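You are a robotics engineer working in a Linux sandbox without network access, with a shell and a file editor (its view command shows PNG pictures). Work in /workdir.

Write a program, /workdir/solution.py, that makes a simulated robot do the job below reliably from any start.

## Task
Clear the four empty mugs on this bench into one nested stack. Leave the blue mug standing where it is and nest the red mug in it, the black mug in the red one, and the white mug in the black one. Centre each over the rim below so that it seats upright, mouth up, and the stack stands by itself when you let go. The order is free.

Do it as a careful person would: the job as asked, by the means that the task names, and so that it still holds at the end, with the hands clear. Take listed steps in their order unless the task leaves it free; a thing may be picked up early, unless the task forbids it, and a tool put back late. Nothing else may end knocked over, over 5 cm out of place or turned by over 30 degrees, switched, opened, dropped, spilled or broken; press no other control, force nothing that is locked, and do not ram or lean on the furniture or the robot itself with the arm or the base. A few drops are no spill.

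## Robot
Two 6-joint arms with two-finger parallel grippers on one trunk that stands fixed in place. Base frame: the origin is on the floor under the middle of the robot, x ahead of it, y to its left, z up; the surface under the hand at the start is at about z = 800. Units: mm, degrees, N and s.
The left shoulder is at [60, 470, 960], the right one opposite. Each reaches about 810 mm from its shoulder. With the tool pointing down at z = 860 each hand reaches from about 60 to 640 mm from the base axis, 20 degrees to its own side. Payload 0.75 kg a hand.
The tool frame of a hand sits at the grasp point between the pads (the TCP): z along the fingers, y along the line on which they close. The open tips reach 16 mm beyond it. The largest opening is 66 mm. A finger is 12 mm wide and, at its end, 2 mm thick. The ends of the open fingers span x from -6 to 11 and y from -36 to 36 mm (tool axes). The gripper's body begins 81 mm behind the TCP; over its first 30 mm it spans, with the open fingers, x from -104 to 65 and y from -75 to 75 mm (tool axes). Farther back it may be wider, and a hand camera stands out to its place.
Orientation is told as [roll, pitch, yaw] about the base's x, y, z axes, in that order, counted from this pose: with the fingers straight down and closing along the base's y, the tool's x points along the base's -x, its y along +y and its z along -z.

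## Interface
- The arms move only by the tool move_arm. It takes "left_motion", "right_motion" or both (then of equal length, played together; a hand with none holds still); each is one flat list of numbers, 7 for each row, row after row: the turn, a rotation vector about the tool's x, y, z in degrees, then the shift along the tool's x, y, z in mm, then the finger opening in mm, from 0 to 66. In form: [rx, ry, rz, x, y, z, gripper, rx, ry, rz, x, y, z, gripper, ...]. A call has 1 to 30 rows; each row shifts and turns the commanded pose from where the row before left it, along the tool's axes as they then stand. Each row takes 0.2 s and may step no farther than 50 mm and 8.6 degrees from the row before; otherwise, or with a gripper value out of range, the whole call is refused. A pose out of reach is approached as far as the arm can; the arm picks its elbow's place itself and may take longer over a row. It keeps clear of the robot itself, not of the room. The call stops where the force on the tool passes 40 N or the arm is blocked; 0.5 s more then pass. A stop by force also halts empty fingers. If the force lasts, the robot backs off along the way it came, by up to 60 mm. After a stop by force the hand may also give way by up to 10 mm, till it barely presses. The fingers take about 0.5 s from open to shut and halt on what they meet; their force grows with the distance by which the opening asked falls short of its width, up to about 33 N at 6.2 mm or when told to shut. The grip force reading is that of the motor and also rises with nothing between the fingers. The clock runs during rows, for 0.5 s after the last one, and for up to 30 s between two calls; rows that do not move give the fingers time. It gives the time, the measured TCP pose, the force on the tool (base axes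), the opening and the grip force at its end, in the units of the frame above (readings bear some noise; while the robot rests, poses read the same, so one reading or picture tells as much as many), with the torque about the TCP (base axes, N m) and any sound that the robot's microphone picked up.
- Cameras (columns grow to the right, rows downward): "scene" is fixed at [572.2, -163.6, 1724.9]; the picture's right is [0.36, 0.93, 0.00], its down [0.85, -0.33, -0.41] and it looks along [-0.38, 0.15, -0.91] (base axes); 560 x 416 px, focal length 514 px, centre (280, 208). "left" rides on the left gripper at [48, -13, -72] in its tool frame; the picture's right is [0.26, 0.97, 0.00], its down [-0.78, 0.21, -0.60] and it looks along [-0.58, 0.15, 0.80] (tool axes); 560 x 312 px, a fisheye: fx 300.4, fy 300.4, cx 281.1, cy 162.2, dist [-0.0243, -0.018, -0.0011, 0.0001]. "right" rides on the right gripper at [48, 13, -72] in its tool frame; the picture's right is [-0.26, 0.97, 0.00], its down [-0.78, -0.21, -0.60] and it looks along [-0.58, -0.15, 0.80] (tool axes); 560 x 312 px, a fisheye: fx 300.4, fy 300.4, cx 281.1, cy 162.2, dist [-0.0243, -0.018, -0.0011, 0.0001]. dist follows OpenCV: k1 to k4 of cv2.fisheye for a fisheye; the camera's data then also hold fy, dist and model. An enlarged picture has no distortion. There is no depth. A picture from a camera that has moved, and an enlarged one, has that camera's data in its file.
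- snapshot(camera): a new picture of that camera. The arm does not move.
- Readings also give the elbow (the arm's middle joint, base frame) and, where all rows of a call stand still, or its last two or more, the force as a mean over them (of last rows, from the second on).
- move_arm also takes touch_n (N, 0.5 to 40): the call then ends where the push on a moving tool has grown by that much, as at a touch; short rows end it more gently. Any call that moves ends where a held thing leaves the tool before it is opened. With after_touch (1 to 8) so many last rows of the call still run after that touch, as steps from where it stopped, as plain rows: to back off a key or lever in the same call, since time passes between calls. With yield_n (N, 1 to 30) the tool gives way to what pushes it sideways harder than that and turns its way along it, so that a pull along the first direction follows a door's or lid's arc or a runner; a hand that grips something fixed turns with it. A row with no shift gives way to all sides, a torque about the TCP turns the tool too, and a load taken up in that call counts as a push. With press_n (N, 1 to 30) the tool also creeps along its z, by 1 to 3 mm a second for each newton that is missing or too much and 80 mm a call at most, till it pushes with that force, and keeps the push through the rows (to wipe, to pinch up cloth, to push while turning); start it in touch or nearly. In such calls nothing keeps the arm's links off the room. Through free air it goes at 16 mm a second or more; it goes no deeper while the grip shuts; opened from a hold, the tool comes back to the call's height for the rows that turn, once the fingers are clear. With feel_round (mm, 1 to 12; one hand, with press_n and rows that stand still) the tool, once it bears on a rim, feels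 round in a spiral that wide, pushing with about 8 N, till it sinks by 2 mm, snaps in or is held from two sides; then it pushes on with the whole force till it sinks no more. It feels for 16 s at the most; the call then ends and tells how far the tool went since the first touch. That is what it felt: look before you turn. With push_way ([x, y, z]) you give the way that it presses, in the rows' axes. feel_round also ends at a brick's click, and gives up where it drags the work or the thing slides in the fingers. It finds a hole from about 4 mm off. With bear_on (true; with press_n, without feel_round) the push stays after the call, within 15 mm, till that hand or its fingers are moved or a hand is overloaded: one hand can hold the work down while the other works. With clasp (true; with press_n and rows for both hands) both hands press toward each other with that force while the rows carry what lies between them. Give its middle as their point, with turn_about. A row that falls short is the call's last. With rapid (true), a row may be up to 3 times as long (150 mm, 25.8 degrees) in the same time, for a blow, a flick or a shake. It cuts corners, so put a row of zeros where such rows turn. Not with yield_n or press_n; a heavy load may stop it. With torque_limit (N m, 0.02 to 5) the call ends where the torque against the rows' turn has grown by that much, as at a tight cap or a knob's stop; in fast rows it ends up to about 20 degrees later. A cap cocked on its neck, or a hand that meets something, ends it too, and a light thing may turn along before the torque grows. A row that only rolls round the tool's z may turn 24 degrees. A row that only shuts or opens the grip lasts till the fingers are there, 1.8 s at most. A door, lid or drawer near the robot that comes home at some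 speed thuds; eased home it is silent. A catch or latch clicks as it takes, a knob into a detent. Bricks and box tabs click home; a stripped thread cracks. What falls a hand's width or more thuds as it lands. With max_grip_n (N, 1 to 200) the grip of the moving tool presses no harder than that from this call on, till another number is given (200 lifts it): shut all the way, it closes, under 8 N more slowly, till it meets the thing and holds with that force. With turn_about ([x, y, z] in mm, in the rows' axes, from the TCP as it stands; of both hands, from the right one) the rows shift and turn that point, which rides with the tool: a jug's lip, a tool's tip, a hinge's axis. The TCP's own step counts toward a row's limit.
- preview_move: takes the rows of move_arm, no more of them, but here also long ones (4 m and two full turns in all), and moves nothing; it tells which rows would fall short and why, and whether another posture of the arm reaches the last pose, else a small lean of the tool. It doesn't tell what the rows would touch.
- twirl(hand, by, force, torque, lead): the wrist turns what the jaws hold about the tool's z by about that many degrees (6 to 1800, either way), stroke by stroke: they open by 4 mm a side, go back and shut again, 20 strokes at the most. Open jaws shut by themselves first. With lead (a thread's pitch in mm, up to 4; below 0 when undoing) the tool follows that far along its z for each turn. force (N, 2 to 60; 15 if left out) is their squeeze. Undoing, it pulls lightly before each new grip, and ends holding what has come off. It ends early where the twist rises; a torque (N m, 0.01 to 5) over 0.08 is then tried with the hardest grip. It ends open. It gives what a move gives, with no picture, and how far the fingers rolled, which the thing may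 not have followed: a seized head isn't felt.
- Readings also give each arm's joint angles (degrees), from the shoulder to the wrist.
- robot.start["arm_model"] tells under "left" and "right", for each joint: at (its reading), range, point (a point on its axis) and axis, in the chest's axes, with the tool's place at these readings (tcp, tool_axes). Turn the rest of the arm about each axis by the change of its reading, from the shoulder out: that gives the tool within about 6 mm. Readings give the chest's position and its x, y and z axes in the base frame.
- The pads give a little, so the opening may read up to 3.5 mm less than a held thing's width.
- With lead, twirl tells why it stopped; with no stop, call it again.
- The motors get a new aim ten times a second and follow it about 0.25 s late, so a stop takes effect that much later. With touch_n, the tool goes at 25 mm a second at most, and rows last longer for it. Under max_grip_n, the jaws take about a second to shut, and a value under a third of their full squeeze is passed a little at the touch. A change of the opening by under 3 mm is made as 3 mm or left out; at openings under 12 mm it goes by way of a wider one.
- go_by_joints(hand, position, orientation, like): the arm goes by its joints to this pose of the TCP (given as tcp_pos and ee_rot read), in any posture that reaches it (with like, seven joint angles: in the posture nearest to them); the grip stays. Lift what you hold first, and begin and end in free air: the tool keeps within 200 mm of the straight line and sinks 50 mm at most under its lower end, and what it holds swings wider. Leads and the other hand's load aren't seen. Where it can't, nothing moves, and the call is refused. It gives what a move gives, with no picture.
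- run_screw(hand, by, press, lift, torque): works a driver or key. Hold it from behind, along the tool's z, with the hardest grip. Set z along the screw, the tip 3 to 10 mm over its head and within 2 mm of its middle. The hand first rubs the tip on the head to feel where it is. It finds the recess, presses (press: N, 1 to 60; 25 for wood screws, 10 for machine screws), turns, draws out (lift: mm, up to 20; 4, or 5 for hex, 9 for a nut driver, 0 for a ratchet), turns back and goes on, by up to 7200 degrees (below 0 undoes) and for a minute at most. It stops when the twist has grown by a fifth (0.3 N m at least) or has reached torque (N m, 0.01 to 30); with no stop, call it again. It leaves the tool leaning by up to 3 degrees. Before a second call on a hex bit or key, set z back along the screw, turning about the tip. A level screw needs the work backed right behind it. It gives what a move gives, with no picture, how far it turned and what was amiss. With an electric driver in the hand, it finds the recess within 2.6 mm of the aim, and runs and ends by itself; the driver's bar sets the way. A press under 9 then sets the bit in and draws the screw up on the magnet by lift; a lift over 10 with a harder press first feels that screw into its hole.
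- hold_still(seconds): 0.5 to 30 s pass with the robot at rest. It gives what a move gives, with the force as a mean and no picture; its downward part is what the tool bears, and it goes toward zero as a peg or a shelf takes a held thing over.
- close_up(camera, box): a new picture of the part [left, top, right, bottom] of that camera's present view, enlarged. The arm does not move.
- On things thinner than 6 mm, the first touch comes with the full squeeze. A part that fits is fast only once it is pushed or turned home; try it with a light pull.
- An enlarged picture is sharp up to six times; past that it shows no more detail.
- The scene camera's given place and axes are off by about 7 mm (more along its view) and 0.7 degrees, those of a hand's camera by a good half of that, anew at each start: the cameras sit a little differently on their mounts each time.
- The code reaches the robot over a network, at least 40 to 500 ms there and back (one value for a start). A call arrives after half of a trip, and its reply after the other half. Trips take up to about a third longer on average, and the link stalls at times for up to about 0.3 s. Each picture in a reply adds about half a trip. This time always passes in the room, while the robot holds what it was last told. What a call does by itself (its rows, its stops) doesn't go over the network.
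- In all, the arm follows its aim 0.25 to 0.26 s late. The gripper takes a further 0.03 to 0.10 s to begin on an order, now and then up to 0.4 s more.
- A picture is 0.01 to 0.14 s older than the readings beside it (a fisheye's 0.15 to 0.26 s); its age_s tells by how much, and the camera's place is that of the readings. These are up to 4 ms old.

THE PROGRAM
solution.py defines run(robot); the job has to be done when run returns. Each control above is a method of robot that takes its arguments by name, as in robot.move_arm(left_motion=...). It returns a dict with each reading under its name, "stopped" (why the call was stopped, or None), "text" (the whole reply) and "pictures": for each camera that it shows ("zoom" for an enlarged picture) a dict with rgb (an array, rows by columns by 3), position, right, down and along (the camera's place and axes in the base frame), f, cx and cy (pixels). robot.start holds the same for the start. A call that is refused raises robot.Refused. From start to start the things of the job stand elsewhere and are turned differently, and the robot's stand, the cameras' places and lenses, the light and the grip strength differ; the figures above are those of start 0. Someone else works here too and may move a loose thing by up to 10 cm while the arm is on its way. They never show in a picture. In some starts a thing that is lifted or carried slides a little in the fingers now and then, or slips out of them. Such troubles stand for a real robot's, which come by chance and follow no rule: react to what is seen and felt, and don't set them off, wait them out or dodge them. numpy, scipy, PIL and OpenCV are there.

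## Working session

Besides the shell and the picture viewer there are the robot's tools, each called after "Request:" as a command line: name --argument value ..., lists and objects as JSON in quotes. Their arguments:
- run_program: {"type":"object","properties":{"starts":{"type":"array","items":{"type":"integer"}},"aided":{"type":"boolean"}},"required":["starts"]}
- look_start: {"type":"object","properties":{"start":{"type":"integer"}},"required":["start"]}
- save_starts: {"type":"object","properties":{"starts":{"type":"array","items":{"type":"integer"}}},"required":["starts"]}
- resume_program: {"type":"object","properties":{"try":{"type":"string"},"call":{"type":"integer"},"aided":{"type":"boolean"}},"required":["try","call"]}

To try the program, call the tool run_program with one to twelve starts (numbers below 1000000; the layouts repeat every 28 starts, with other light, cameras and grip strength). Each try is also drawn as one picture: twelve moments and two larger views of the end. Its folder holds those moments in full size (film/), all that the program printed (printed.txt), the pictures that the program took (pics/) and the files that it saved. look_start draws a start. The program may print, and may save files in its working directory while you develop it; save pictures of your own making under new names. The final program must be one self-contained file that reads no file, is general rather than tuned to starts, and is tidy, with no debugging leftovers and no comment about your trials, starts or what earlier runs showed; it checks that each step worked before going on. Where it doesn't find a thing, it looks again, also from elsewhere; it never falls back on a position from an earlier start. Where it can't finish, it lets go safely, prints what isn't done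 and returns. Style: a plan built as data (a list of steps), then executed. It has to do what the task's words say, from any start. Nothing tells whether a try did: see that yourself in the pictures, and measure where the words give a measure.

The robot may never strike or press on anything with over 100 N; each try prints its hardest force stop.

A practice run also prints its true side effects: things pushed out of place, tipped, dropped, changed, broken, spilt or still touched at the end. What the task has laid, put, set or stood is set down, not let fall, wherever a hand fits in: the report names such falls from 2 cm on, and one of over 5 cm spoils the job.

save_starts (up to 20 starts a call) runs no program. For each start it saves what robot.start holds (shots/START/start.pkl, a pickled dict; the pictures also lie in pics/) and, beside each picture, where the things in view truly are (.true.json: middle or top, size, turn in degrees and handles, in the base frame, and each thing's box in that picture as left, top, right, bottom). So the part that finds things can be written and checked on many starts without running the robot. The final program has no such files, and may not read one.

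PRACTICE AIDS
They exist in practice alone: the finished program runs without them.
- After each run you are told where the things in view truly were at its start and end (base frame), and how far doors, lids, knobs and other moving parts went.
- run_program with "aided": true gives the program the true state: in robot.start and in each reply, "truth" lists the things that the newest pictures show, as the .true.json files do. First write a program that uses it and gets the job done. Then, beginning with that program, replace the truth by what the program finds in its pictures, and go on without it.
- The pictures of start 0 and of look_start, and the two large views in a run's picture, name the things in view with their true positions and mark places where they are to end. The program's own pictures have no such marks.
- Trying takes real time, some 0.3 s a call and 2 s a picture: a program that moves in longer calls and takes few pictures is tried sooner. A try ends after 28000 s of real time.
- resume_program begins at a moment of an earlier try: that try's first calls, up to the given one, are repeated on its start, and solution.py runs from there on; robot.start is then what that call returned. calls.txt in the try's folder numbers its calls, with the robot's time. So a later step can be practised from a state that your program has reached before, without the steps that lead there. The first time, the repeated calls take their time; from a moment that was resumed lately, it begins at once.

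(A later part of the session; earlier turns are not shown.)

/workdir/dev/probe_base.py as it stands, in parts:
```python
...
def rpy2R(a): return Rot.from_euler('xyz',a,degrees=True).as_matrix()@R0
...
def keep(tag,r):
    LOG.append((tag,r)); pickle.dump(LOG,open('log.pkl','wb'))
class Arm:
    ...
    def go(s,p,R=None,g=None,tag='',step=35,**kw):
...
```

```bash
cd /workdir/runs/003_start0; ls . pics; cut -c1-420 printed.txt | grep -v -E '^(left|right)_|^chest' | head -40; cat calls.txt | cut -c1-200
```

```text
.:
calls.txt
film
film.png
log.pkl
pics
printed.txt
solution.py

pics:
000_left.json
000_left.png
000_right.json
000_right.png
000_scene.json
000_scene.png
003_scene.json
003_scene.png
006_left.json
006_left.png
008_zoom.json
008_zoom.png
['Refused', 'start']
away right t 2.0 cmd [ 250. -400. 1100.] err [3.  1.8 1.3] rot [ 0.3 -0.2  0. ] F [9.3, 5.1, 6.1] w 65.9 0.0 q [20.1, -28.6, 0.0, 109.2, 0.3, 99.1, 20.2] None []
time_s: 2.0
right joints allow a turn about the tool's z of: [150.0, -190.0]
away left t 4.9 cmd [ 250.  400. 1100.] err [2.9 1.1 1.1] rot [-0.8  0.   0. ] F [9.6, -3.6, 7.5] w 65.9 0.0 q [18.9, -28.7, 0.0, 109.3, 0.8, 99.2, 18.9] None []
taken
look0 left t 8.2 cmd [345. 260. 930.] err [-2.9  3.   1.9] rot [-0.5  0.1  0.7] F [-10.0, 8.5, -1.0] w 65.9 0.1 q [36.0, 3.2, 0.0, 111.3, 0.5, 65.2, -43.6] None []
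look left t 9.9 cmd [360. 230. 870.] err [ 1.2 -4.   7.2] rot [-0.9 -0.5 -0.4] F [3.0, -1.9, 6.4] w 65.9 0.0 q [26.8, 6.9, 0.0, 125.4, 43.9, 36.3, -87.3] None []
taken
2.45 times; it has an f, cx and cy of its own
{'position': array([335.5, 301.1, 915.1]), 'right': array([ 0.9174,  0.3766, -0.1288]), 'down': array([ 0.2577, -0.3154,  0.9133]), 'along': array([ 0.3033, -0.871 , -0.3864]), 'f': 735.1, 'cx': 283.3, 'cy': 430.6, 'age_s': 0.191, 'rgb': (560, 560, 3)}
[{'name': 'mug', 'centre': [371.0, 93.0, 847.0], 'size': [116.0, 78.0, 95.0], 'yaw': 118.0, 'tilt': 0, 'foot_top_z': [800.0, 895.0], 'handles': [[346.0, 140.0, 855.0]]}, {'name': 'mug', 'centre': [321.0, -98.0, 847.0], 'size': [116.0, 78.0, 95.0], 'yaw': -125.0, 'tilt': 0, 'foot_top_z': [800.0, 895.0], 'handles': [[290.0, -141.0, 855.0]]}, {'name': 'mug', 'centre': [473.0, -83.0, 847.0], 'size': [116.0, 78.0, 95.0], 
{'stopped': None, 'text': 'left hand would fall short: row 1 (row 1: joint 2 at its end (1 is at the shoulder); short by 149.0 mm and 0.0 degrees; no clear posture reaches the last pose from here)', 'left hand would fall short': 'row 1 (row 1: joint 2 at its end (1 is at the shoulder); short by 149.0 mm and 0.0 degrees; no clear posture reaches the last pose from here)', 'truth': [{'name': 'mug', 'centre': [371.0, 93
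1 2.0 s move_arm
2 4.9 s move_arm
3 5.0 s snapshot
4 8.2 s move_arm
5 9.9 s move_arm
6 10.1 s snapshot
7 10.3 s close_up
8 10.6 s preview_move
```

View /workdir/runs/003_start0/pics/008_zoom.png

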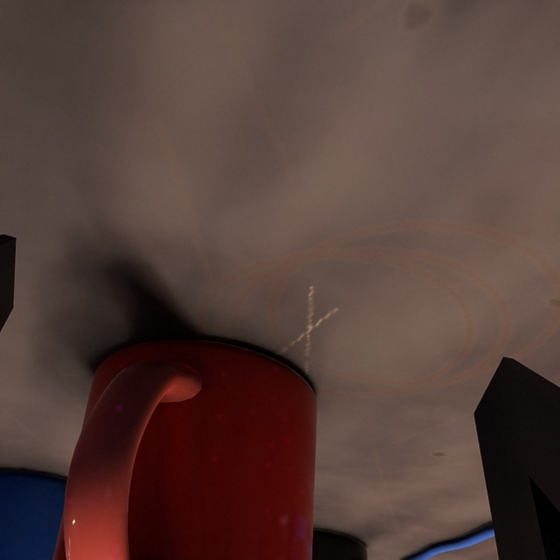

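View /workdir/runs/003_start0/pics/006_left.png

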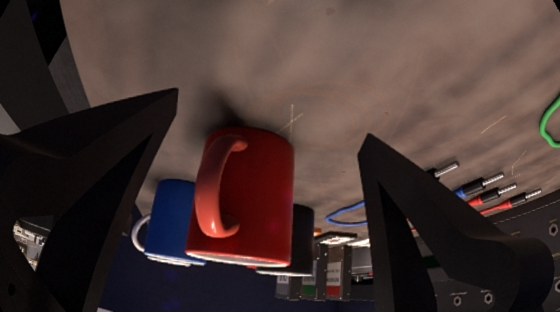

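View /workdir/runs/003_start0/film.png

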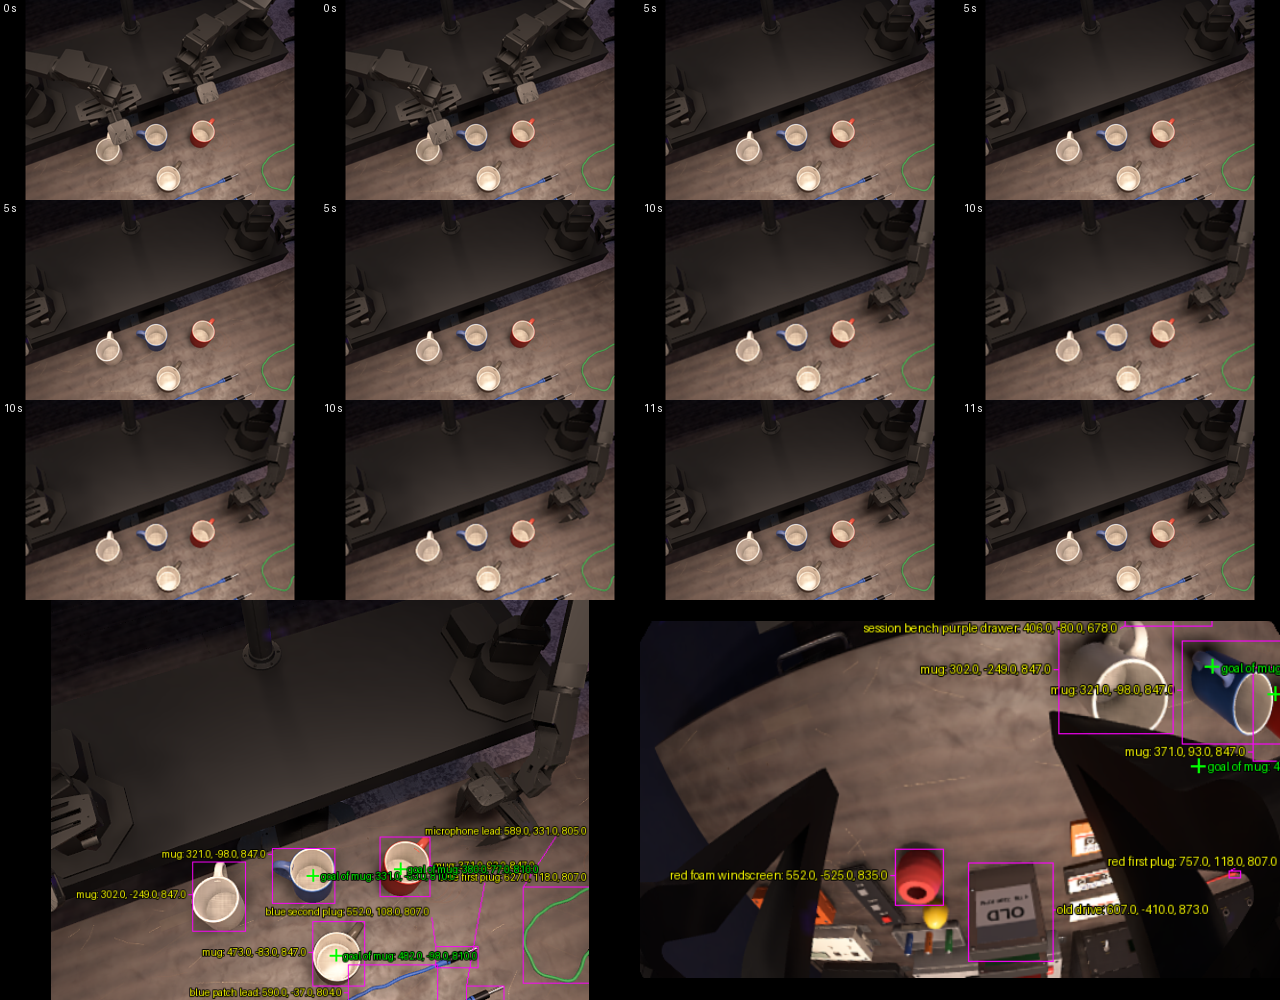

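```bash
cd /workdir; cat >> dev/probe_base.py <<'EOF'
def Rz(a): return Rot.from_euler('z',a,degrees=True).as_matrix()
def proj_fish(c,P):
    d=np.array(P)-c['position'];x,y,z=d@c['right'],d@c['down'],d@c['along']
    if 'dist' not in c: return np.array([c['cx']+c['f']*x/z,c['cy']+c['f']*y/z])
    r=math.hypot(x,y);t=math.atan2(r,z);k=c['dist'];td=t*(1+k[0]*t**2+k[1]*t**4+k[2]*t**6+k[3]*t**8)
    return np.array([c['cx']+c['f']*td*x/r,c['cy']+c['fy']*td*y/r])
def mugs(r): return [t for t in r['truth'] if t['name']=='mug']
def show(r):
    for t in mugs(r): print('   T',t['centre'],t['yaw'],t['tilt'],t['foot_top_z'],t.get('handles'))
EOF
cat dev/probe_base.py > solution.py; cat >> solution.py <<'EOF'
def run(robot):
    L=Arm(robot,'left');Rr=Arm(robot,'right')
    r=Rr.go([250,-400,1100],rpy2R([0,0,0]),tag='away')
    r=L.go([250,400,1100],rpy2R([0,0,0]),tag='away')
    r=robot.snapshot(camera='scene');keep('scene',r);sc=r['pictures']['scene']
    for t in mugs(r):
        a=math.radians(t['yaw']);P=np.array(t['centre'])-19*np.array([math.cos(a),math.sin(a),0]);P[2]=880
        cx,cy=proj_fish(sc,P)
        z=robot.close_up(camera='scene',box=[cx-46,cy-46,cx+46,cy+46]);keep('zoom',z);print(z['text'])
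    c=np.array([380,76.5,0]);u=np.array([math.cos(math.radians(28)),math.sin(math.radians(28)),0])
    R=rpy2R([0,0,-62])
    r=L.go(c+37*u+[0,0,980],R,tag='above',g=50)
    r=robot.snapshot(camera='left');keep('left',r)
    r=L.go(c+37*u+[0,0,880],R,tag='down',step=20)
    r=robot.snapshot(camera='left');keep('left',r)
    r=L.go(L.p,g=0,tag='shut')
    r=robot.snapshot(camera='left');keep('left',r);show(r)
    r=L.go(L.p+[0,0,180],tag='lift',step=15)
    r=robot.snapshot(camera='left');keep('left',r);show(r)
    r=robot.snapshot(camera='scene');keep('scene',r);show(r)
    r=Rr.go([380,-60,1050],Rz(75)@rpy2R([0,-55,0]),tag='side')
    r=Rr.go([380,-30,980],tag='side')
    r=robot.snapshot(camera='right');keep('right',r);show(r);hc=r['pictures']['right']
    cx,cy=proj_fish(hc,c+[0,0,1015])
    z=robot.close_up(camera='right',box=[cx-120,cy-110,cx+120,cy+110]);keep('zoom',z);print(z['text'])
    cx,cy=proj_fish(hc,c+[0,0,975])
    z=robot.close_up(camera='right',box=[cx-90,cy-50,cx+90,cy+50]);keep('zoom',z);print(z['text'])
EOF
```

```text
(no output)
```

Request:
run_program --starts '[0]' --aided true

```text
start 0: the program ran to its end; ended at 22 s after 21 calls; force stops 0; side effects: mug0 is still touched; picture: runs/004_start0/film.png
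truly, at the start (base frame, mm): mug middle [371.0, 93.0, 847.0], turned 118.0 degrees; mug middle [321.0, -98.0, 847.0], turned -125.0 degrees; mug middle [473.0, -83.0, 847.0], turned 122.0 degrees; mug middle [302.0, -249.0, 847.0], turned 161.0 degrees; blue second plug middle [552.0, 108.0, 807.0], turned 0.0 degrees; rehearsal cassette middle [557.0, -250.0, 805.0], turned -89.0 degrees; blue patch lead middle [590.0, -37.0, 804.0]; session bench purple drawer middle [406.0, -80.0, 678.0], slid to 0.0 (shut 0.0, open 340.0); old drive middle [607.0, -410.0, 873.0], turned -90.0 degrees; blue first plug middle [627.0, 118.0, 807.0], turned 0.0 degrees
truly, at the end (base frame, mm): mug middle [369.0, 92.0, 1018.0], turned 121.0 degrees; mug middle [321.0, -98.0, 847.0], turned -125.0 degrees; mug middle [473.0, -83.0, 847.0], turned 122.0 degrees; mug middle [302.0, -249.0, 847.0], turned 161.0 degrees; blue patch lead middle [590.0, -37.0, 804.0]; blue second plug middle [552.0, 108.0, 807.0], turned 0.0 degrees; blue first plug middle [627.0, 118.0, 807.0], turned 0.0 degrees; red second plug middle [682.0, 108.0, 807.0], turned 0.0 degrees; red patch lead middle [720.0, -36.0, 804.0]; microphone lead middle [589.0, 331.0, 805.0]; blank cassette middle [647.0, -260.0, 805.0], turned -86.0 degrees; red first plug middle [757.0, 118.0, 807.0], turned 0.0 degrees
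truly, parts that move: session bench purple drawer slides from 0 (shut) to 340 (open) mm: 0 at the start, 0 to 0 on the way, 0 at the end; lead tester test button slides from 0 (shut) to 3 (open) mm: -0 at the start, -0 to -0 on the way, -0 at the end
.9, 19.0] None []
4.52 times; it has an f, cx and cy of its own
4.52 times; it has an f, cx and cy of its own
4.52 times; it has an f, cx and cy of its own
4.52 times; it has an f, cx and cy of its own
above left t 9.0 cmd [412.7  93.9 980. ] err [-0.3  3.3  3.8] rot [-0.5 -0.1  0.3] F [-16.2, 18.1, -7.1] w 50.0 0.1 q [46.5, 32.6, 0.0, 56.8, 0.3, 90.2, -15.2] None []
down left t 10.9 cmd [412.7  93.9 880. ] err [ 2.6 -1.1  9.9] rot [-1.  -0.4  0.2] F [4.1, -3.3, 6.1] w 50.0 0.2 q [46.6, 36.1, 0.0, 68.9, 0.4, 74.0, -15.4] None []
shut left t 12.4 cmd [412.7  93.9 880. ] err [ 2.9 -0.8  8.4] rot [-0.8 -0.6  0.1] F [6.6, -4.1, 7.2] w 4.8 33.2 q [46.6, 36.2, 0.0, 69.0, 0.2, 73.8, -15.3] None []
   T [371.0, 93.0, 848.0] 118.0 0 [800.0, 895.0] [[345.0, 140.0, 856.0]]
   T [321.0, -98.0, 847.0] -125.0 0 [800.0, 895.0] [[290.0, -141.0, 855.0]]
   T [473.0, -83.0, 847.0] 122.0 0 [800.0, 895.0] [[444.0, -37.0, 855.0]]
   T [302.0, -249.0, 847.0] 161.0 0 [800.0, 895.0] [[251.0, -231.0, 855.0]]
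lift left t 15.7 cmd [ 412.7   93.9 1060. ] err [0.6 0.1 0.1] rot [-0.1  0.3  0.1] F [-22.0, 21.9, -17.2] w 4.4 33.2 q [46.7, 38.9, 0.0, 30.8, 0.3, 110.4, -15.1] None []
   T [369.0, 93.0, 1018.0] 121.0 3 [968.0, 1067.0] [[341.0, 138.0, 1026.0]]
   T [321.0, -98.0, 847.0] -125.0 0 [800.0, 895.0] [[290.0, -141.0, 855.0]]
   T [473.0, -83.0, 847.0] 122.0 0 [800.0, 895.0] [[444.0, -37.0, 855.0]]
   T [302.0, -249.0, 847.0] 161.0 0 [800.0, 895.0] [[251.0, -231.0, 855.0]]
   T [369.0, 93.0, 1018.0] 121.0 3 [968.0, 1067.0] [[341.0, 138.0, 1026.0]]
   T [321.0, -98.0, 847.0] -125.0 0 [800.0, 895.0] [[290.0, -141.0, 855.0]]
   T [473.0, -83.0, 847.0] 122.0 0 [800.0, 895.0] [[444.0, -37.0, 855.0]]
   T [302.0, -249.0, 847.0] 161.0 0 [800.0, 895.0] [[251.0, -231.0, 855.0]]
side right t 19.4 cmd [ 380.  -60. 1050.] err [-2.8 -4.2 -0.1] rot [-0.4  0.2  0.2] F [-9.2, -9.4, -2.1] w 65.9 0.0 q [42.0, 4.8, 0.0, 102.3, 51.5, 34.7, -66.7] None []
side right t 20.7 cmd [380. -30. 980.] err [ 0.6 -1.5  8.9] rot [ 0.5 -0.5  0.2] F [2.6, 0.8, 6.7] w 65.9 0.1 q [45.1, 13.3, 0.0, 103.8, 66.7, 26.6, -82.7] None []
   T [369.0, 92.0, 1018.0] 121.0 3 [968.0, 1068.0] [[341.0, 138.0, 1026.0]]
   T [321.0, -98.0, 847.0] -125.0 0 [800.0, 895.0] [[290.0, -141.0, 855.0]]
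   T [473.0, -83.0, 847.0] 122.0 0 [800.0, 895.0] [[444.0, -37.0, 855.0]]
   T [302.0, -249.0, 847.0] 161.0 0 [800.0, 895.0] [[251.0, -231.0, 855.0]]
1.84 times; it has an f, cx and cy of its own
2.74 times; it has an f, cx and cy of its own
```

```bash
cd /workdir; cat > dev/mont.py <<'EOF'
import sys,cv2,numpy as np
def mont(ims,out,cols=3,scale=1.0):
    ims=[cv2.resize(i,None,fx=scale,fy=scale,interpolation=cv2.INTER_AREA) if scale!=1 else i for i in ims]
    w=max(i.shape[1] for i in ims);rows=[]
    for k in range(0,len(ims),cols):
        g=ims[k:k+cols];h=max(i.shape[0] for i in g);row=np.zeros((h,w*cols,3),np.uint8)
        for j,i in enumerate(g):row[:i.shape[0],j*w:j*w+i.shape[1]]=i
        rows.append(row)
    cv2.imwrite(out,np.vstack(rows))
if __name__=='__main__':
    ims=[]
    for f in sys.argv[3:]:
        i=cv2.imread(f);cv2.putText(i,f.split('/')[-1][:-4],(3,14),0,0.5,(0,255,255),1);ims.append(i)
    mont(ims,'/tmp/m.png',int(sys.argv[1]),float(sys.argv[2]))
EOF
cd runs/004_start0/pics; ls *.png; python3 /workdir/dev/mont.py 3 1 $(ls *zoom.png) $(ls 01*left.png) 01*scene.png 01*right.png
```

```text
000_left.png
000_right.png
000_scene.png
003_scene.png
004_zoom.png
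005_zoom.png
006_zoom.png
007_zoom.png
009_left.png
012_left.png
014_left.png
016_left.png
017_scene.png
020_right.png
021_zoom.png
023_zoom.png[ WARN:0@0.115] global loadsave.cpp:275 findDecoder imread_('01*right.png'): can't open/read file: check file path/integrity
Traceback (most recent call last):
  File "/workdir/dev/mont.py", line 14, in <module>
    mont(ims,'/tmp/m.png',int(sys.argv[1]),float(sys.argv[2]))
    ~~~~^^^^^^^^^^^^^^^^^^^^^^^^^^^^^^^^^^^^^^^^^^^^^^^^^^^^^^
  File "/workdir/dev/mont.py", line 4, in mont
    w=max(i.shape[1] for i in ims);rows=[]
  File "/workdir/dev/mont.py", line 4, in <genexpr>
    w=max(i.shape[1] for i in ims);rows=[]
          ^^^^^^^
AttributeError: 'NoneType' object has no attribute 'shape'
```

View /tmp/m.png

```text
The path /tmp/m.png does not exist. Please provide a valid path.
```

```bash
cd /workdir/runs/004_start0/pics; python3 /workdir/dev/mont.py 3 1 004_zoom.png 005_zoom.png 006_zoom.png 007_zoom.png 021_zoom.png 023_zoom.png 009_left.png 012_left.png 016_left.png 017_scene.png 020_right.png
```

```text
(no output)
```

View /tmp/m.png

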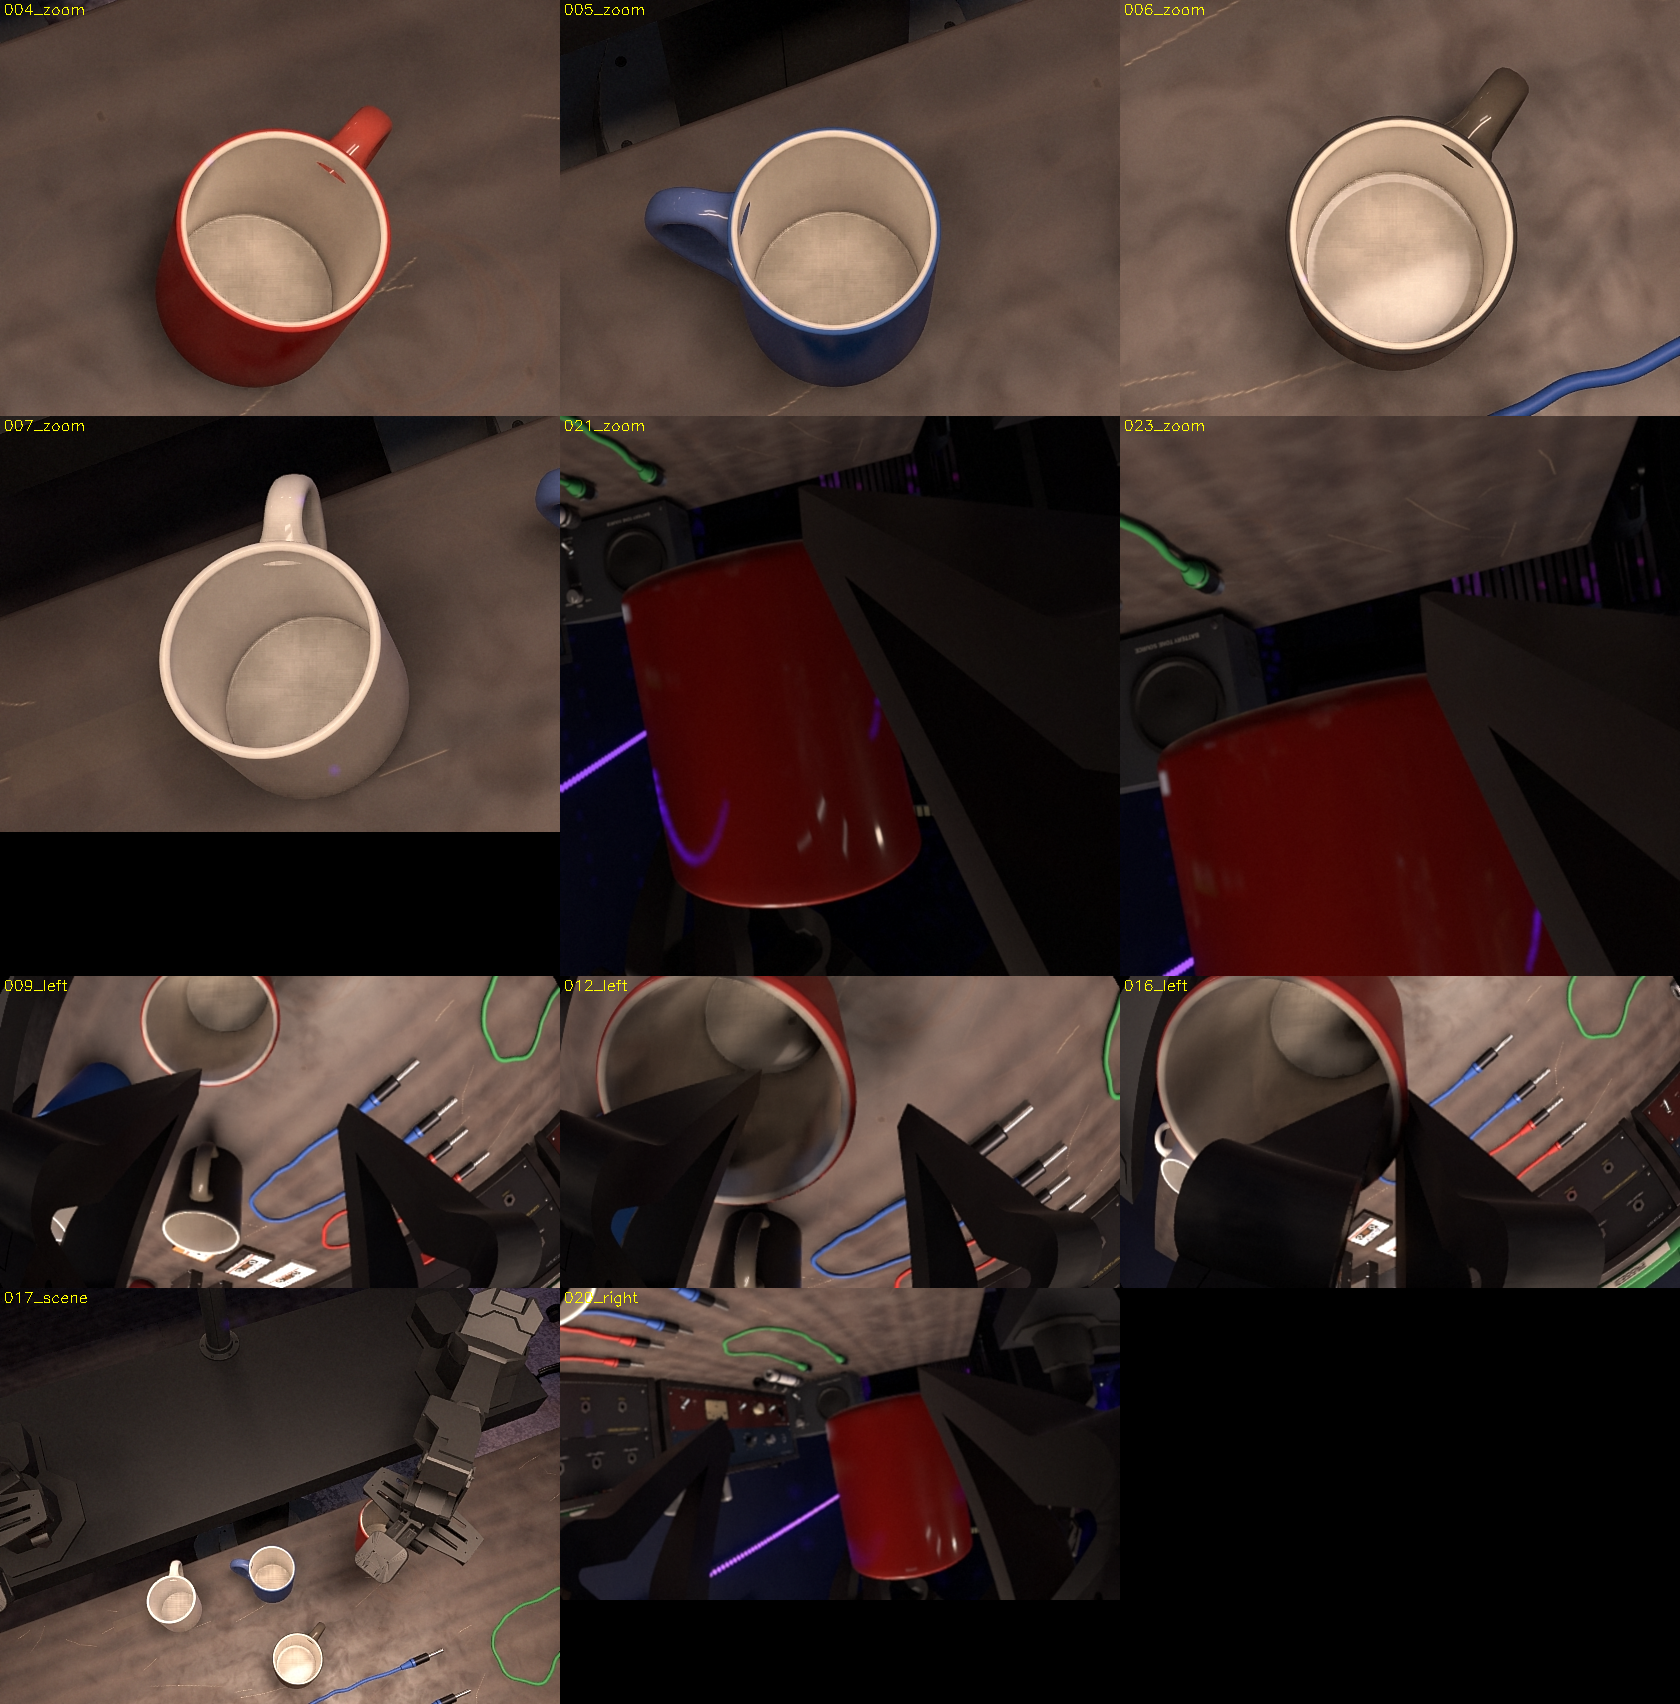

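```bash
cd /workdir; cat >> dev/probe_base.py <<'EOF'
CAM={'left':(np.array([48,-13,-72.]),np.array([[0.26,0.97,0],[-0.78,0.21,-0.60],[-0.58,0.15,0.80]])),
     'right':(np.array([48,13,-72.]),np.array([[-0.26,0.97,0],[-0.78,-0.21,-0.60],[-0.58,-0.15,0.80]]))}
def look_pose(side,target,az,el,dist,roll=0):
    # camera looks along azimuth az, el degrees below the horizon
    o,A=CAM[side];U,_,V=np.linalg.svd(A);A=U@V
    a,e=np.radians([az,el]);al=np.array([np.cos(a)*np.cos(e),np.sin(a)*np.cos(e),-np.sin(e)])
    ri=np.array([-np.sin(a),np.cos(a),0]);dn=np.cross(al,ri)
    B=Rot.from_rotvec(al*np.radians(roll)).as_matrix()@np.array([ri,dn,al]).T
    R=B@A;return np.array(target)-dist*al-R@o,R
def axis_of(t):
    a=math.radians(t['yaw']);return np.array(t['centre'])-19*np.array([math.cos(a),math.sin(a),0])
def zoom(robot,cam,c,P,half):
    cx,cy=proj_fish(c,P);h=half*c['f']/np.linalg.norm(P-c['position'])
    z=robot.close_up(camera=cam,box=[max(cx-h,0),max(cy-h,0),min(cx+h,560),min(cy+h,c['rgb'].shape[0])]);keep('zoom',z);print(z['text']);return z
EOF
cat dev/probe_base.py > solution.py; cat >> solution.py <<'EOF'
def run(robot):
    L=Arm(robot,'left');Rr=Arm(robot,'right')
    r=Rr.go([250,-400,1100],rpy2R([0,0,0]),tag='away')
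    r=L.go([250,300,1100],rpy2R([0,0,0]),tag='away')
    c=np.array([380,76.5,0]);b=np.array([331.9,-82.4,0])
    R=Rz(-45)@rpy2R([0,-35,0]);u=-R[:,1]
    r=L.go(c+37*u+[0,0,950],R,tag='above',g=40)
    r=robot.snapshot(camera='left');keep('left',r)
    r=L.go(c+37*u+[0,0,872],R,tag='down',step=20)
    r=robot.snapshot(camera='left');keep('left',r)
    r=L.go(L.p,g=0,tag='shut')
    r=robot.snapshot(camera='left');keep('left',r);show(r)
    r=L.go(L.p+[0,0,150],tag='lift',step=15)
    r=robot.snapshot(camera='left');keep('left',r);show(r)
    R=Rz(-60)@rpy2R([0,-35,0]);u=-R[:,1]
    r=L.go(b+37*u+[0,0,1020],R,tag='over',step=15)
    r=robot.snapshot(camera='scene');keep('scene',r);show(r)
    p,Ro=look_pose('right',b+[0,0,940],60,0,190)
    r=Rr.go(p+[0,0,80],Ro,tag='side')
    r=Rr.go(p,Ro,tag='side')
    r=robot.snapshot(camera='right');keep('right',r);hc=r['pictures']['right']
    zoom(robot,'right',hc,b+[0,0,920],60)
    r=Rr.go(p+[0,0,80],Ro,tag='side')
    p,Ro=look_pose('right',b+[0,0,960],60,35,280)
    r=Rr.go(p,Ro,tag='obs')
    r=robot.snapshot(camera='right');keep('right',r);hc=r['pictures']['right']
    zoom(robot,'right',hc,b+[0,0,960],90)
    for k in range(3):
        r=robot.snapshot(camera='scene');m=axis_of(mugs(r)[0]);show(r)
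        d=b-m;d[2]=(847+95+8)-m[2]
        r=L.go(L.p+d,tag='corr',step=5)
    r=robot.snapshot(camera='right');keep('right',r);hc=r['pictures']['right'];show(r)
    zoom(robot,'right',hc,b+[0,0,945],90)
    for k in range(5):
        r=L.go(L.p+[0,0,-5],tag='down',step=5)
        r=robot.snapshot(camera='scene');show(r)
    r=L.go(L.p,g=25,tag='open')
    r=robot.snapshot(camera='scene');show(r)
    r=L.go(L.p+[0,0,60],tag='up',step=10)
    r=L.go([250,300,1100],rpy2R([0,0,0]),tag='away')
    r=robot.snapshot(camera='right');keep('right',r);hc=r['pictures']['right'];show(r)
    zoom(robot,'right',hc,b+[0,0,945],90)
    p,Ro=look_pose('right',b+[0,0,910],60,5,190)
    r=Rr.go(p+[0,0,60],Ro,tag='side')
    r=Rr.go(p,Ro,tag='side')
    r=robot.snapshot(camera='right');keep('right',r);hc=r['pictures']['right']
    zoom(robot,'right',hc,b+[0,0,895],55)
EOF
sed -i 's/for t in mugs(r): print/for t in mugs(r)[:2]: print/' solution.py
```

```text
(no output)
```

Request:
run_program --starts '[0]' --aided true

```text
start 0: the program ran to its end; ended at 47 s after 48 calls; force stops 0; side effects: none; picture: runs/005_start0/film.png
truly, at the start (base frame, mm): mug middle [371.0, 93.0, 847.0], turned 118.0 degrees; mug middle [321.0, -98.0, 847.0], turned -125.0 degrees; mug middle [473.0, -83.0, 847.0], turned 122.0 degrees; mug middle [302.0, -249.0, 847.0], turned 161.0 degrees; blue second plug middle [552.0, 108.0, 807.0], turned 0.0 degrees; rehearsal cassette middle [557.0, -250.0, 805.0], turned -89.0 degrees; blue patch lead middle [590.0, -37.0, 804.0]; session bench purple drawer middle [406.0, -80.0, 678.0], slid to 0.0 (shut 0.0, open 340.0); old drive middle [607.0, -410.0, 873.0], turned -90.0 degrees; blue first plug middle [627.0,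 118.0, 807.0], turned 0.0 degrees
truly, at the end (base frame, mm): mug middle [326.0, -62.0, 934.0], turned 92.0 degrees; mug middle [321.0, -97.0, 847.0], turned -126.0 degrees; mug middle [473.0, -83.0, 847.0], turned 122.0 degrees; mug middle [302.0, -249.0, 847.0], turned 161.0 degrees; session bench purple drawer middle [406.0, -80.0, 678.0], slid to 0.0 (shut 0.0, open 340.0); rehearsal cassette middle [557.0, -250.0, 805.0], turned -89.0 degrees; blue patch lead middle [590.0, -37.0, 804.0]; blank cassette middle [647.0, -260.0, 805.0], turned -86.0 degrees; blue second plug middle [552.0, 108.0, 807.0], turned 0.0 degrees; old drive middle [607.0, -410.0, 873.0], turned -90.0 degrees
truly, parts that move: session bench purple drawer slides from 0 (shut) to 340 (open) mm: 0 at the start, 0 to 0 on the way, 0 at the end
0, 855.0]]
down left t 32.5 cmd [306.2 -89.2 987. ] err [ -0.5  -0.4 -11.1] rot [1.1 0.7 0.1] F [6.5, -16.4, 2.0] w 5.5 33.2 q [67.7, 30.8, 0.0, 67.9, -5.8, 48.0, 10.3] None []
   T [332.0, -63.0, 942.0] 93.0 7 [887.0, 997.0] [[328.0, -9.0, 946.0]]
   T [321.0, -98.0, 847.0] -125.0 0 [800.0, 895.0] [[290.0, -141.0, 855.0]]
down left t 33.5 cmd [306.2 -89.2 982. ] err [-0.3 -0.9 -8.6] rot [ 0.9  0.4 -0. ] F [7.4, -20.4, 4.3] w 5.5 32.6 q [67.7, 30.7, 0.0, 68.5, -6.0, 47.1, 10.4] None []
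   T [332.0, -63.0, 939.0] 93.0 7 [884.0, 995.0] [[329.0, -9.0, 943.0]]
   T [321.0, -97.0, 848.0] -125.0 1 [800.0, 897.0] [[291.0, -141.0, 857.0]]
down left t 34.7 cmd [306.2 -89.2 977. ] err [-0.7 -1.3 -5.8] rot [ 0.5  0.1 -0.2] F [8.4, -21.0, 4.9] w 5.5 32.9 q [67.8, 30.6, 0.0, 69.3, -6.1, 45.9, 10.4] None []
   T [333.0, -65.0, 938.0] 92.0 9 [882.0, 995.0] [[330.0, -11.0, 942.0]]
   T [322.0, -98.0, 849.0] -125.0 2 [799.0, 899.0] [[292.0, -141.0, 858.0]]
down left t 35.8 cmd [306.2 -89.2 972. ] err [-2.  -1.3 -1.6] rot [ 0.3 -0.  -0.4] F [6.8, -19.2, 7.9] w 5.5 33.0 q [67.9, 30.4, 0.0, 70.0, -6.2, 45.3, 10.4] None []
   T [332.0, -65.0, 938.0] 92.0 9 [881.0, 995.0] [[329.0, -11.0, 942.0]]
   T [322.0, -98.0, 848.0] -126.0 2 [799.0, 898.0] [[291.0, -141.0, 857.0]]
open left t 37.1 cmd [306.2 -89.2 972. ] err [-2.1 -0.5 -2.7] rot [ 0.3 -0.  -0.1] F [4.7, -13.0, 3.5] w 25.5 0.0 q [67.9, 30.3, 0.0, 70.3, -6.4, 45.1, 10.8] None []
   T [324.0, -62.0, 934.0] 92.0 23 [865.0, 1002.0] [[319.0, -8.0, 930.0]]
   T [321.0, -97.0, 847.0] -126.0 0 [800.0, 895.0] [[290.0, -141.0, 855.0]]
up left t 39.2 cmd [ 306.2  -89.2 1032. ] err [ -1.3   0.7 -23.4] rot [2.2 0.7 0.1] F [-1.2, 1.6, -9.8] w 25.5 0.0 q [67.9, 30.4, 0.0, 62.0, -5.7, 55.4, 9.7] None []
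away left t 42.3 cmd [ 250.  300. 1100.] err [ 0.8 -2.3  0.7] rot [-0.6 -0.1 -0.6] F [8.1, -8.2, 6.9] w 25.5 0.0 q [41.8, -19.2, 0.0, 102.0, 0.4, 96.7, 41.2] None []
   T [326.0, -62.0, 934.0] 92.0 19 [867.0, 1001.0] [[323.0, -8.0, 930.0]]
   T [321.0, -97.0, 847.0] -126.0 0 [800.0, 895.0] [[289.0, -141.0, 855.0]]
2.79 times; it has an f, cx and cy of its own
side right t 44.6 cmd [ 281.  -171.3  975.8] err [-1.6  0.2  6.3] rot [ 0.6 -0.5  0.5] F [3.3, -0.4, 5.7] w 65.9 0.2 q [49.3, -18.4, 0.0, 138.5, 36.1, 13.9, -57.7] None []
side right t 46.0 cmd [ 281.  -171.3  915.8] err [2.8 1.9 7.6] rot [ 0.4 -1.4  0.5] F [-1.6, 3.4, 3.2] w 65.9 0.1 q [49.3, -8.9, 0.0, 143.9, 116.2, 8.5, -139.6] None []
2.93 times; it has an f, cx and cy of its own
```

```bash
cd /workdir/runs/005_start0/; grep -v -E '\-125.0 0|times' printed.txt | cut -c1-200 | head -24; cd pics; python3 /workdir/dev/mont.py 3 1 *zoom.png 00[1-9]*left.png 01*left.png; ls *.png
```

```text
away right t 2.0 cmd [ 250. -400. 1100.] err [2.9 1.4 1.4] rot [ 0.3 -0.2  0. ] F [9.3, 5.0, 6.0] w 65.9 0.0 q [20.1, -28.6, 0.0, 109.2, 0.3, 99.2, 20.1] None []
away left t 4.3 cmd [ 250.  300. 1100.] err [ 0.4 -0.6 -0.3] rot [-0.3  0.2  0.1] F [8.1, -8.0, 6.9] w 65.9 0.0 q [41.5, -19.2, 0.0, 102.2, 0.4, 96.9, 41.6] None []
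above left t 6.7 cmd [353.8  50.3 950. ] err [-2.6  4.1  1.8] rot [-0.2  0.5  0.6] F [-8.0, 13.3, -2.3] w 40.0 0.2 q [57.8, 12.4, 0.0, 102.1, -13.5, 32.2, 22.7] None []
down left t 8.4 cmd [353.8  50.3 872. ] err [ 1.8 -2.4 10. ] rot [-1.2 -0.5  0.1] F [2.0, -2.8, 7.6] w 40.3 0.6 q [57.7, 20.0, 0.0, 106.5, -21.9, 19.3, 31.5] None []
shut left t 9.7 cmd [353.8  50.3 872. ] err [ 2.1 -1.7  8.1] rot [-0.9 -0.5 -0.1] F [-2.3, 3.6, 5.4] w 7.4 33.4 q [57.7, 20.2, 0.0, 106.6, -22.2, 19.3, 31.4] None []
   T [368.0, 83.0, 852.0] 112.0 8 [798.0, 905.0] [[347.0, 132.0, 861.0]]
lift left t 12.7 cmd [ 353.8   50.3 1022. ] err [ -0.    2.2 -21.6] rot [2.  1.9 0.7] F [-0.9, 0.7, -12.4] w 5.5 33.1 q [57.6, 10.9, 0.0, 93.3, -10.1, 44.6, 18.4] None []
   T [371.0, 87.0, 968.0] 109.0 6 [915.0, 1022.0] [[353.0, 138.0, 974.0]]
over left t 15.8 cmd [ 299.9 -100.9 1020. ] err [ 0.1  3.9 -2.4] rot [0.3 0.4 0.5] F [-9.4, 25.0, -11.0] w 5.5 33.2 q [68.7, 30.6, 0.0, 60.5, -6.3, 54.9, 11.3] None []
   T [326.0, -71.0, 984.0] 94.0 7 [928.0, 1039.0] [[321.0, -17.0, 987.0]]
side right t 19.3 cmd [ 280.9 -171.4 1016.8] err [-0.4 -0.   7. ] rot [ 0.4 -1.   0.5] F [0.7, -0.5, 5.7] w 65.9 0.0 q [48.8, -23.5, 0.0, 136.6, 34.3, 15.9, -55.7] None []
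side right t 20.8 cmd [ 280.9 -171.4  936.8] err [2.2 2.4 7. ] rot [ 0.5 -1.3  0.2] F [-1.0, 3.2, 5.6] w 65.9 0.0 q [49.0, -12.2, 0.0, 145.4, 129.5, 11.0, -152.3] None []
side right t 22.7 cmd [ 280.9 -171.4 1016.8] err [-1.1 -0.  -8.2] rot [-0.4  0.5 -0.1] F [-1.9, 2.2, -7.9] w 65.9 0.0 q [48.9, -21.9, 0.0, 137.7, 36.3, 14.8, -56.9] None []
obs right t 24.4 cmd [ 252.4 -220.8 1067.8] err [-1.7 -3.1 -0.7] rot [ 0.6 -0.4 -0.1] F [-5.8, -7.8, -8.6] w 65.9 0.0 q [50.4, -21.2, 0.0, 112.2, 3.1, 70.2, -25.1] None []
   T [326.0, -72.0, 984.0] 94.0 8 [928.0, 1040.0] [[321.0, -18.0, 988.0]]
corr left t 27.4 cmd [304.4 -92.3 986. ] err [-2.3 -0.7 -5.9] rot [0.7 0.6 0.2] F [3.6, -15.0, 2.7] w 5.5 32.9 q [68.2, 30.8, 0.0, 67.2, -6.2, 48.4, 11.1] None []
   T [328.0, -67.0, 946.0] 93.0 7 [890.0, 1001.0] [[324.0, -13.0, 950.0]]
corr left t 28.7 cmd [307.3 -88.8 990. ] err [ -1.5  -1.6 -12.7] rot [1.  0.6 0.3] F [5.4, -16.1, -0.6] w 5.5 33.0 q [67.8, 30.8, 0.0, 67.5, -5.9, 48.3, 10.6] None []
   T [332.0, -63.0, 943.0] 93.0 7 [888.0, 998.0] [[328.0, -9.0, 947.0]]
corr left t 30.0 cmd [306.2 -89.2 997. ] err [ -0.6   1.4 -21.3] rot [1.9 0.9 0.2] F [-3.6, 5.7, -11.6] w 5.5 32.8 q [67.7, 30.8, 0.0, 67.6, -5.8, 49.1, 10.3] None []
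   T [331.0, -60.0, 942.0] 93.0 6 [888.0, 996.0] [[328.0, -6.0, 947.0]]
down left t 31.3 cmd [306.2 -89.2 992. ] err [ -0.6   0.7 -15.5] rot [1.6 0.8 0.2] F [6.3, -13.1, -0.9] w 5.5 33.3 q [67.7, 30.8, 0.0, 67.5, -5.8, 48.9, 10.3] None []
   T [332.0, -61.0, 943.0] 93.0 6 [889.0, 998.0] [[328.0, -8.0, 948.0]]
down left t 32.5 cmd [306.2 -89.2 987. ] err [ -0.5  -0.4 -11.1] rot [1.1 0.7 0.1] F [6.5, -16.4, 2.0] w 5.5 33.2 q [67.7, 30.8, 0.0, 67.9, -5.8, 48.0, 10.3] None []
000_left.png
000_right.png
000_scene.png
005_left.png
007_left.png
009_left.png
012_left.png
014_scene.png
017_right.png
018_zoom.png
022_right.png
023_zoom.png
024_scene.png
026_scene.png
028_scene.png
030_right.png
031_zoom.png
033_scene.png
035_scene.png
037_scene.png
039_scene.png
041_scene.png
043_scene.png
047_right.png
048_zoom.png
051_right.png
052_zoom.png
```

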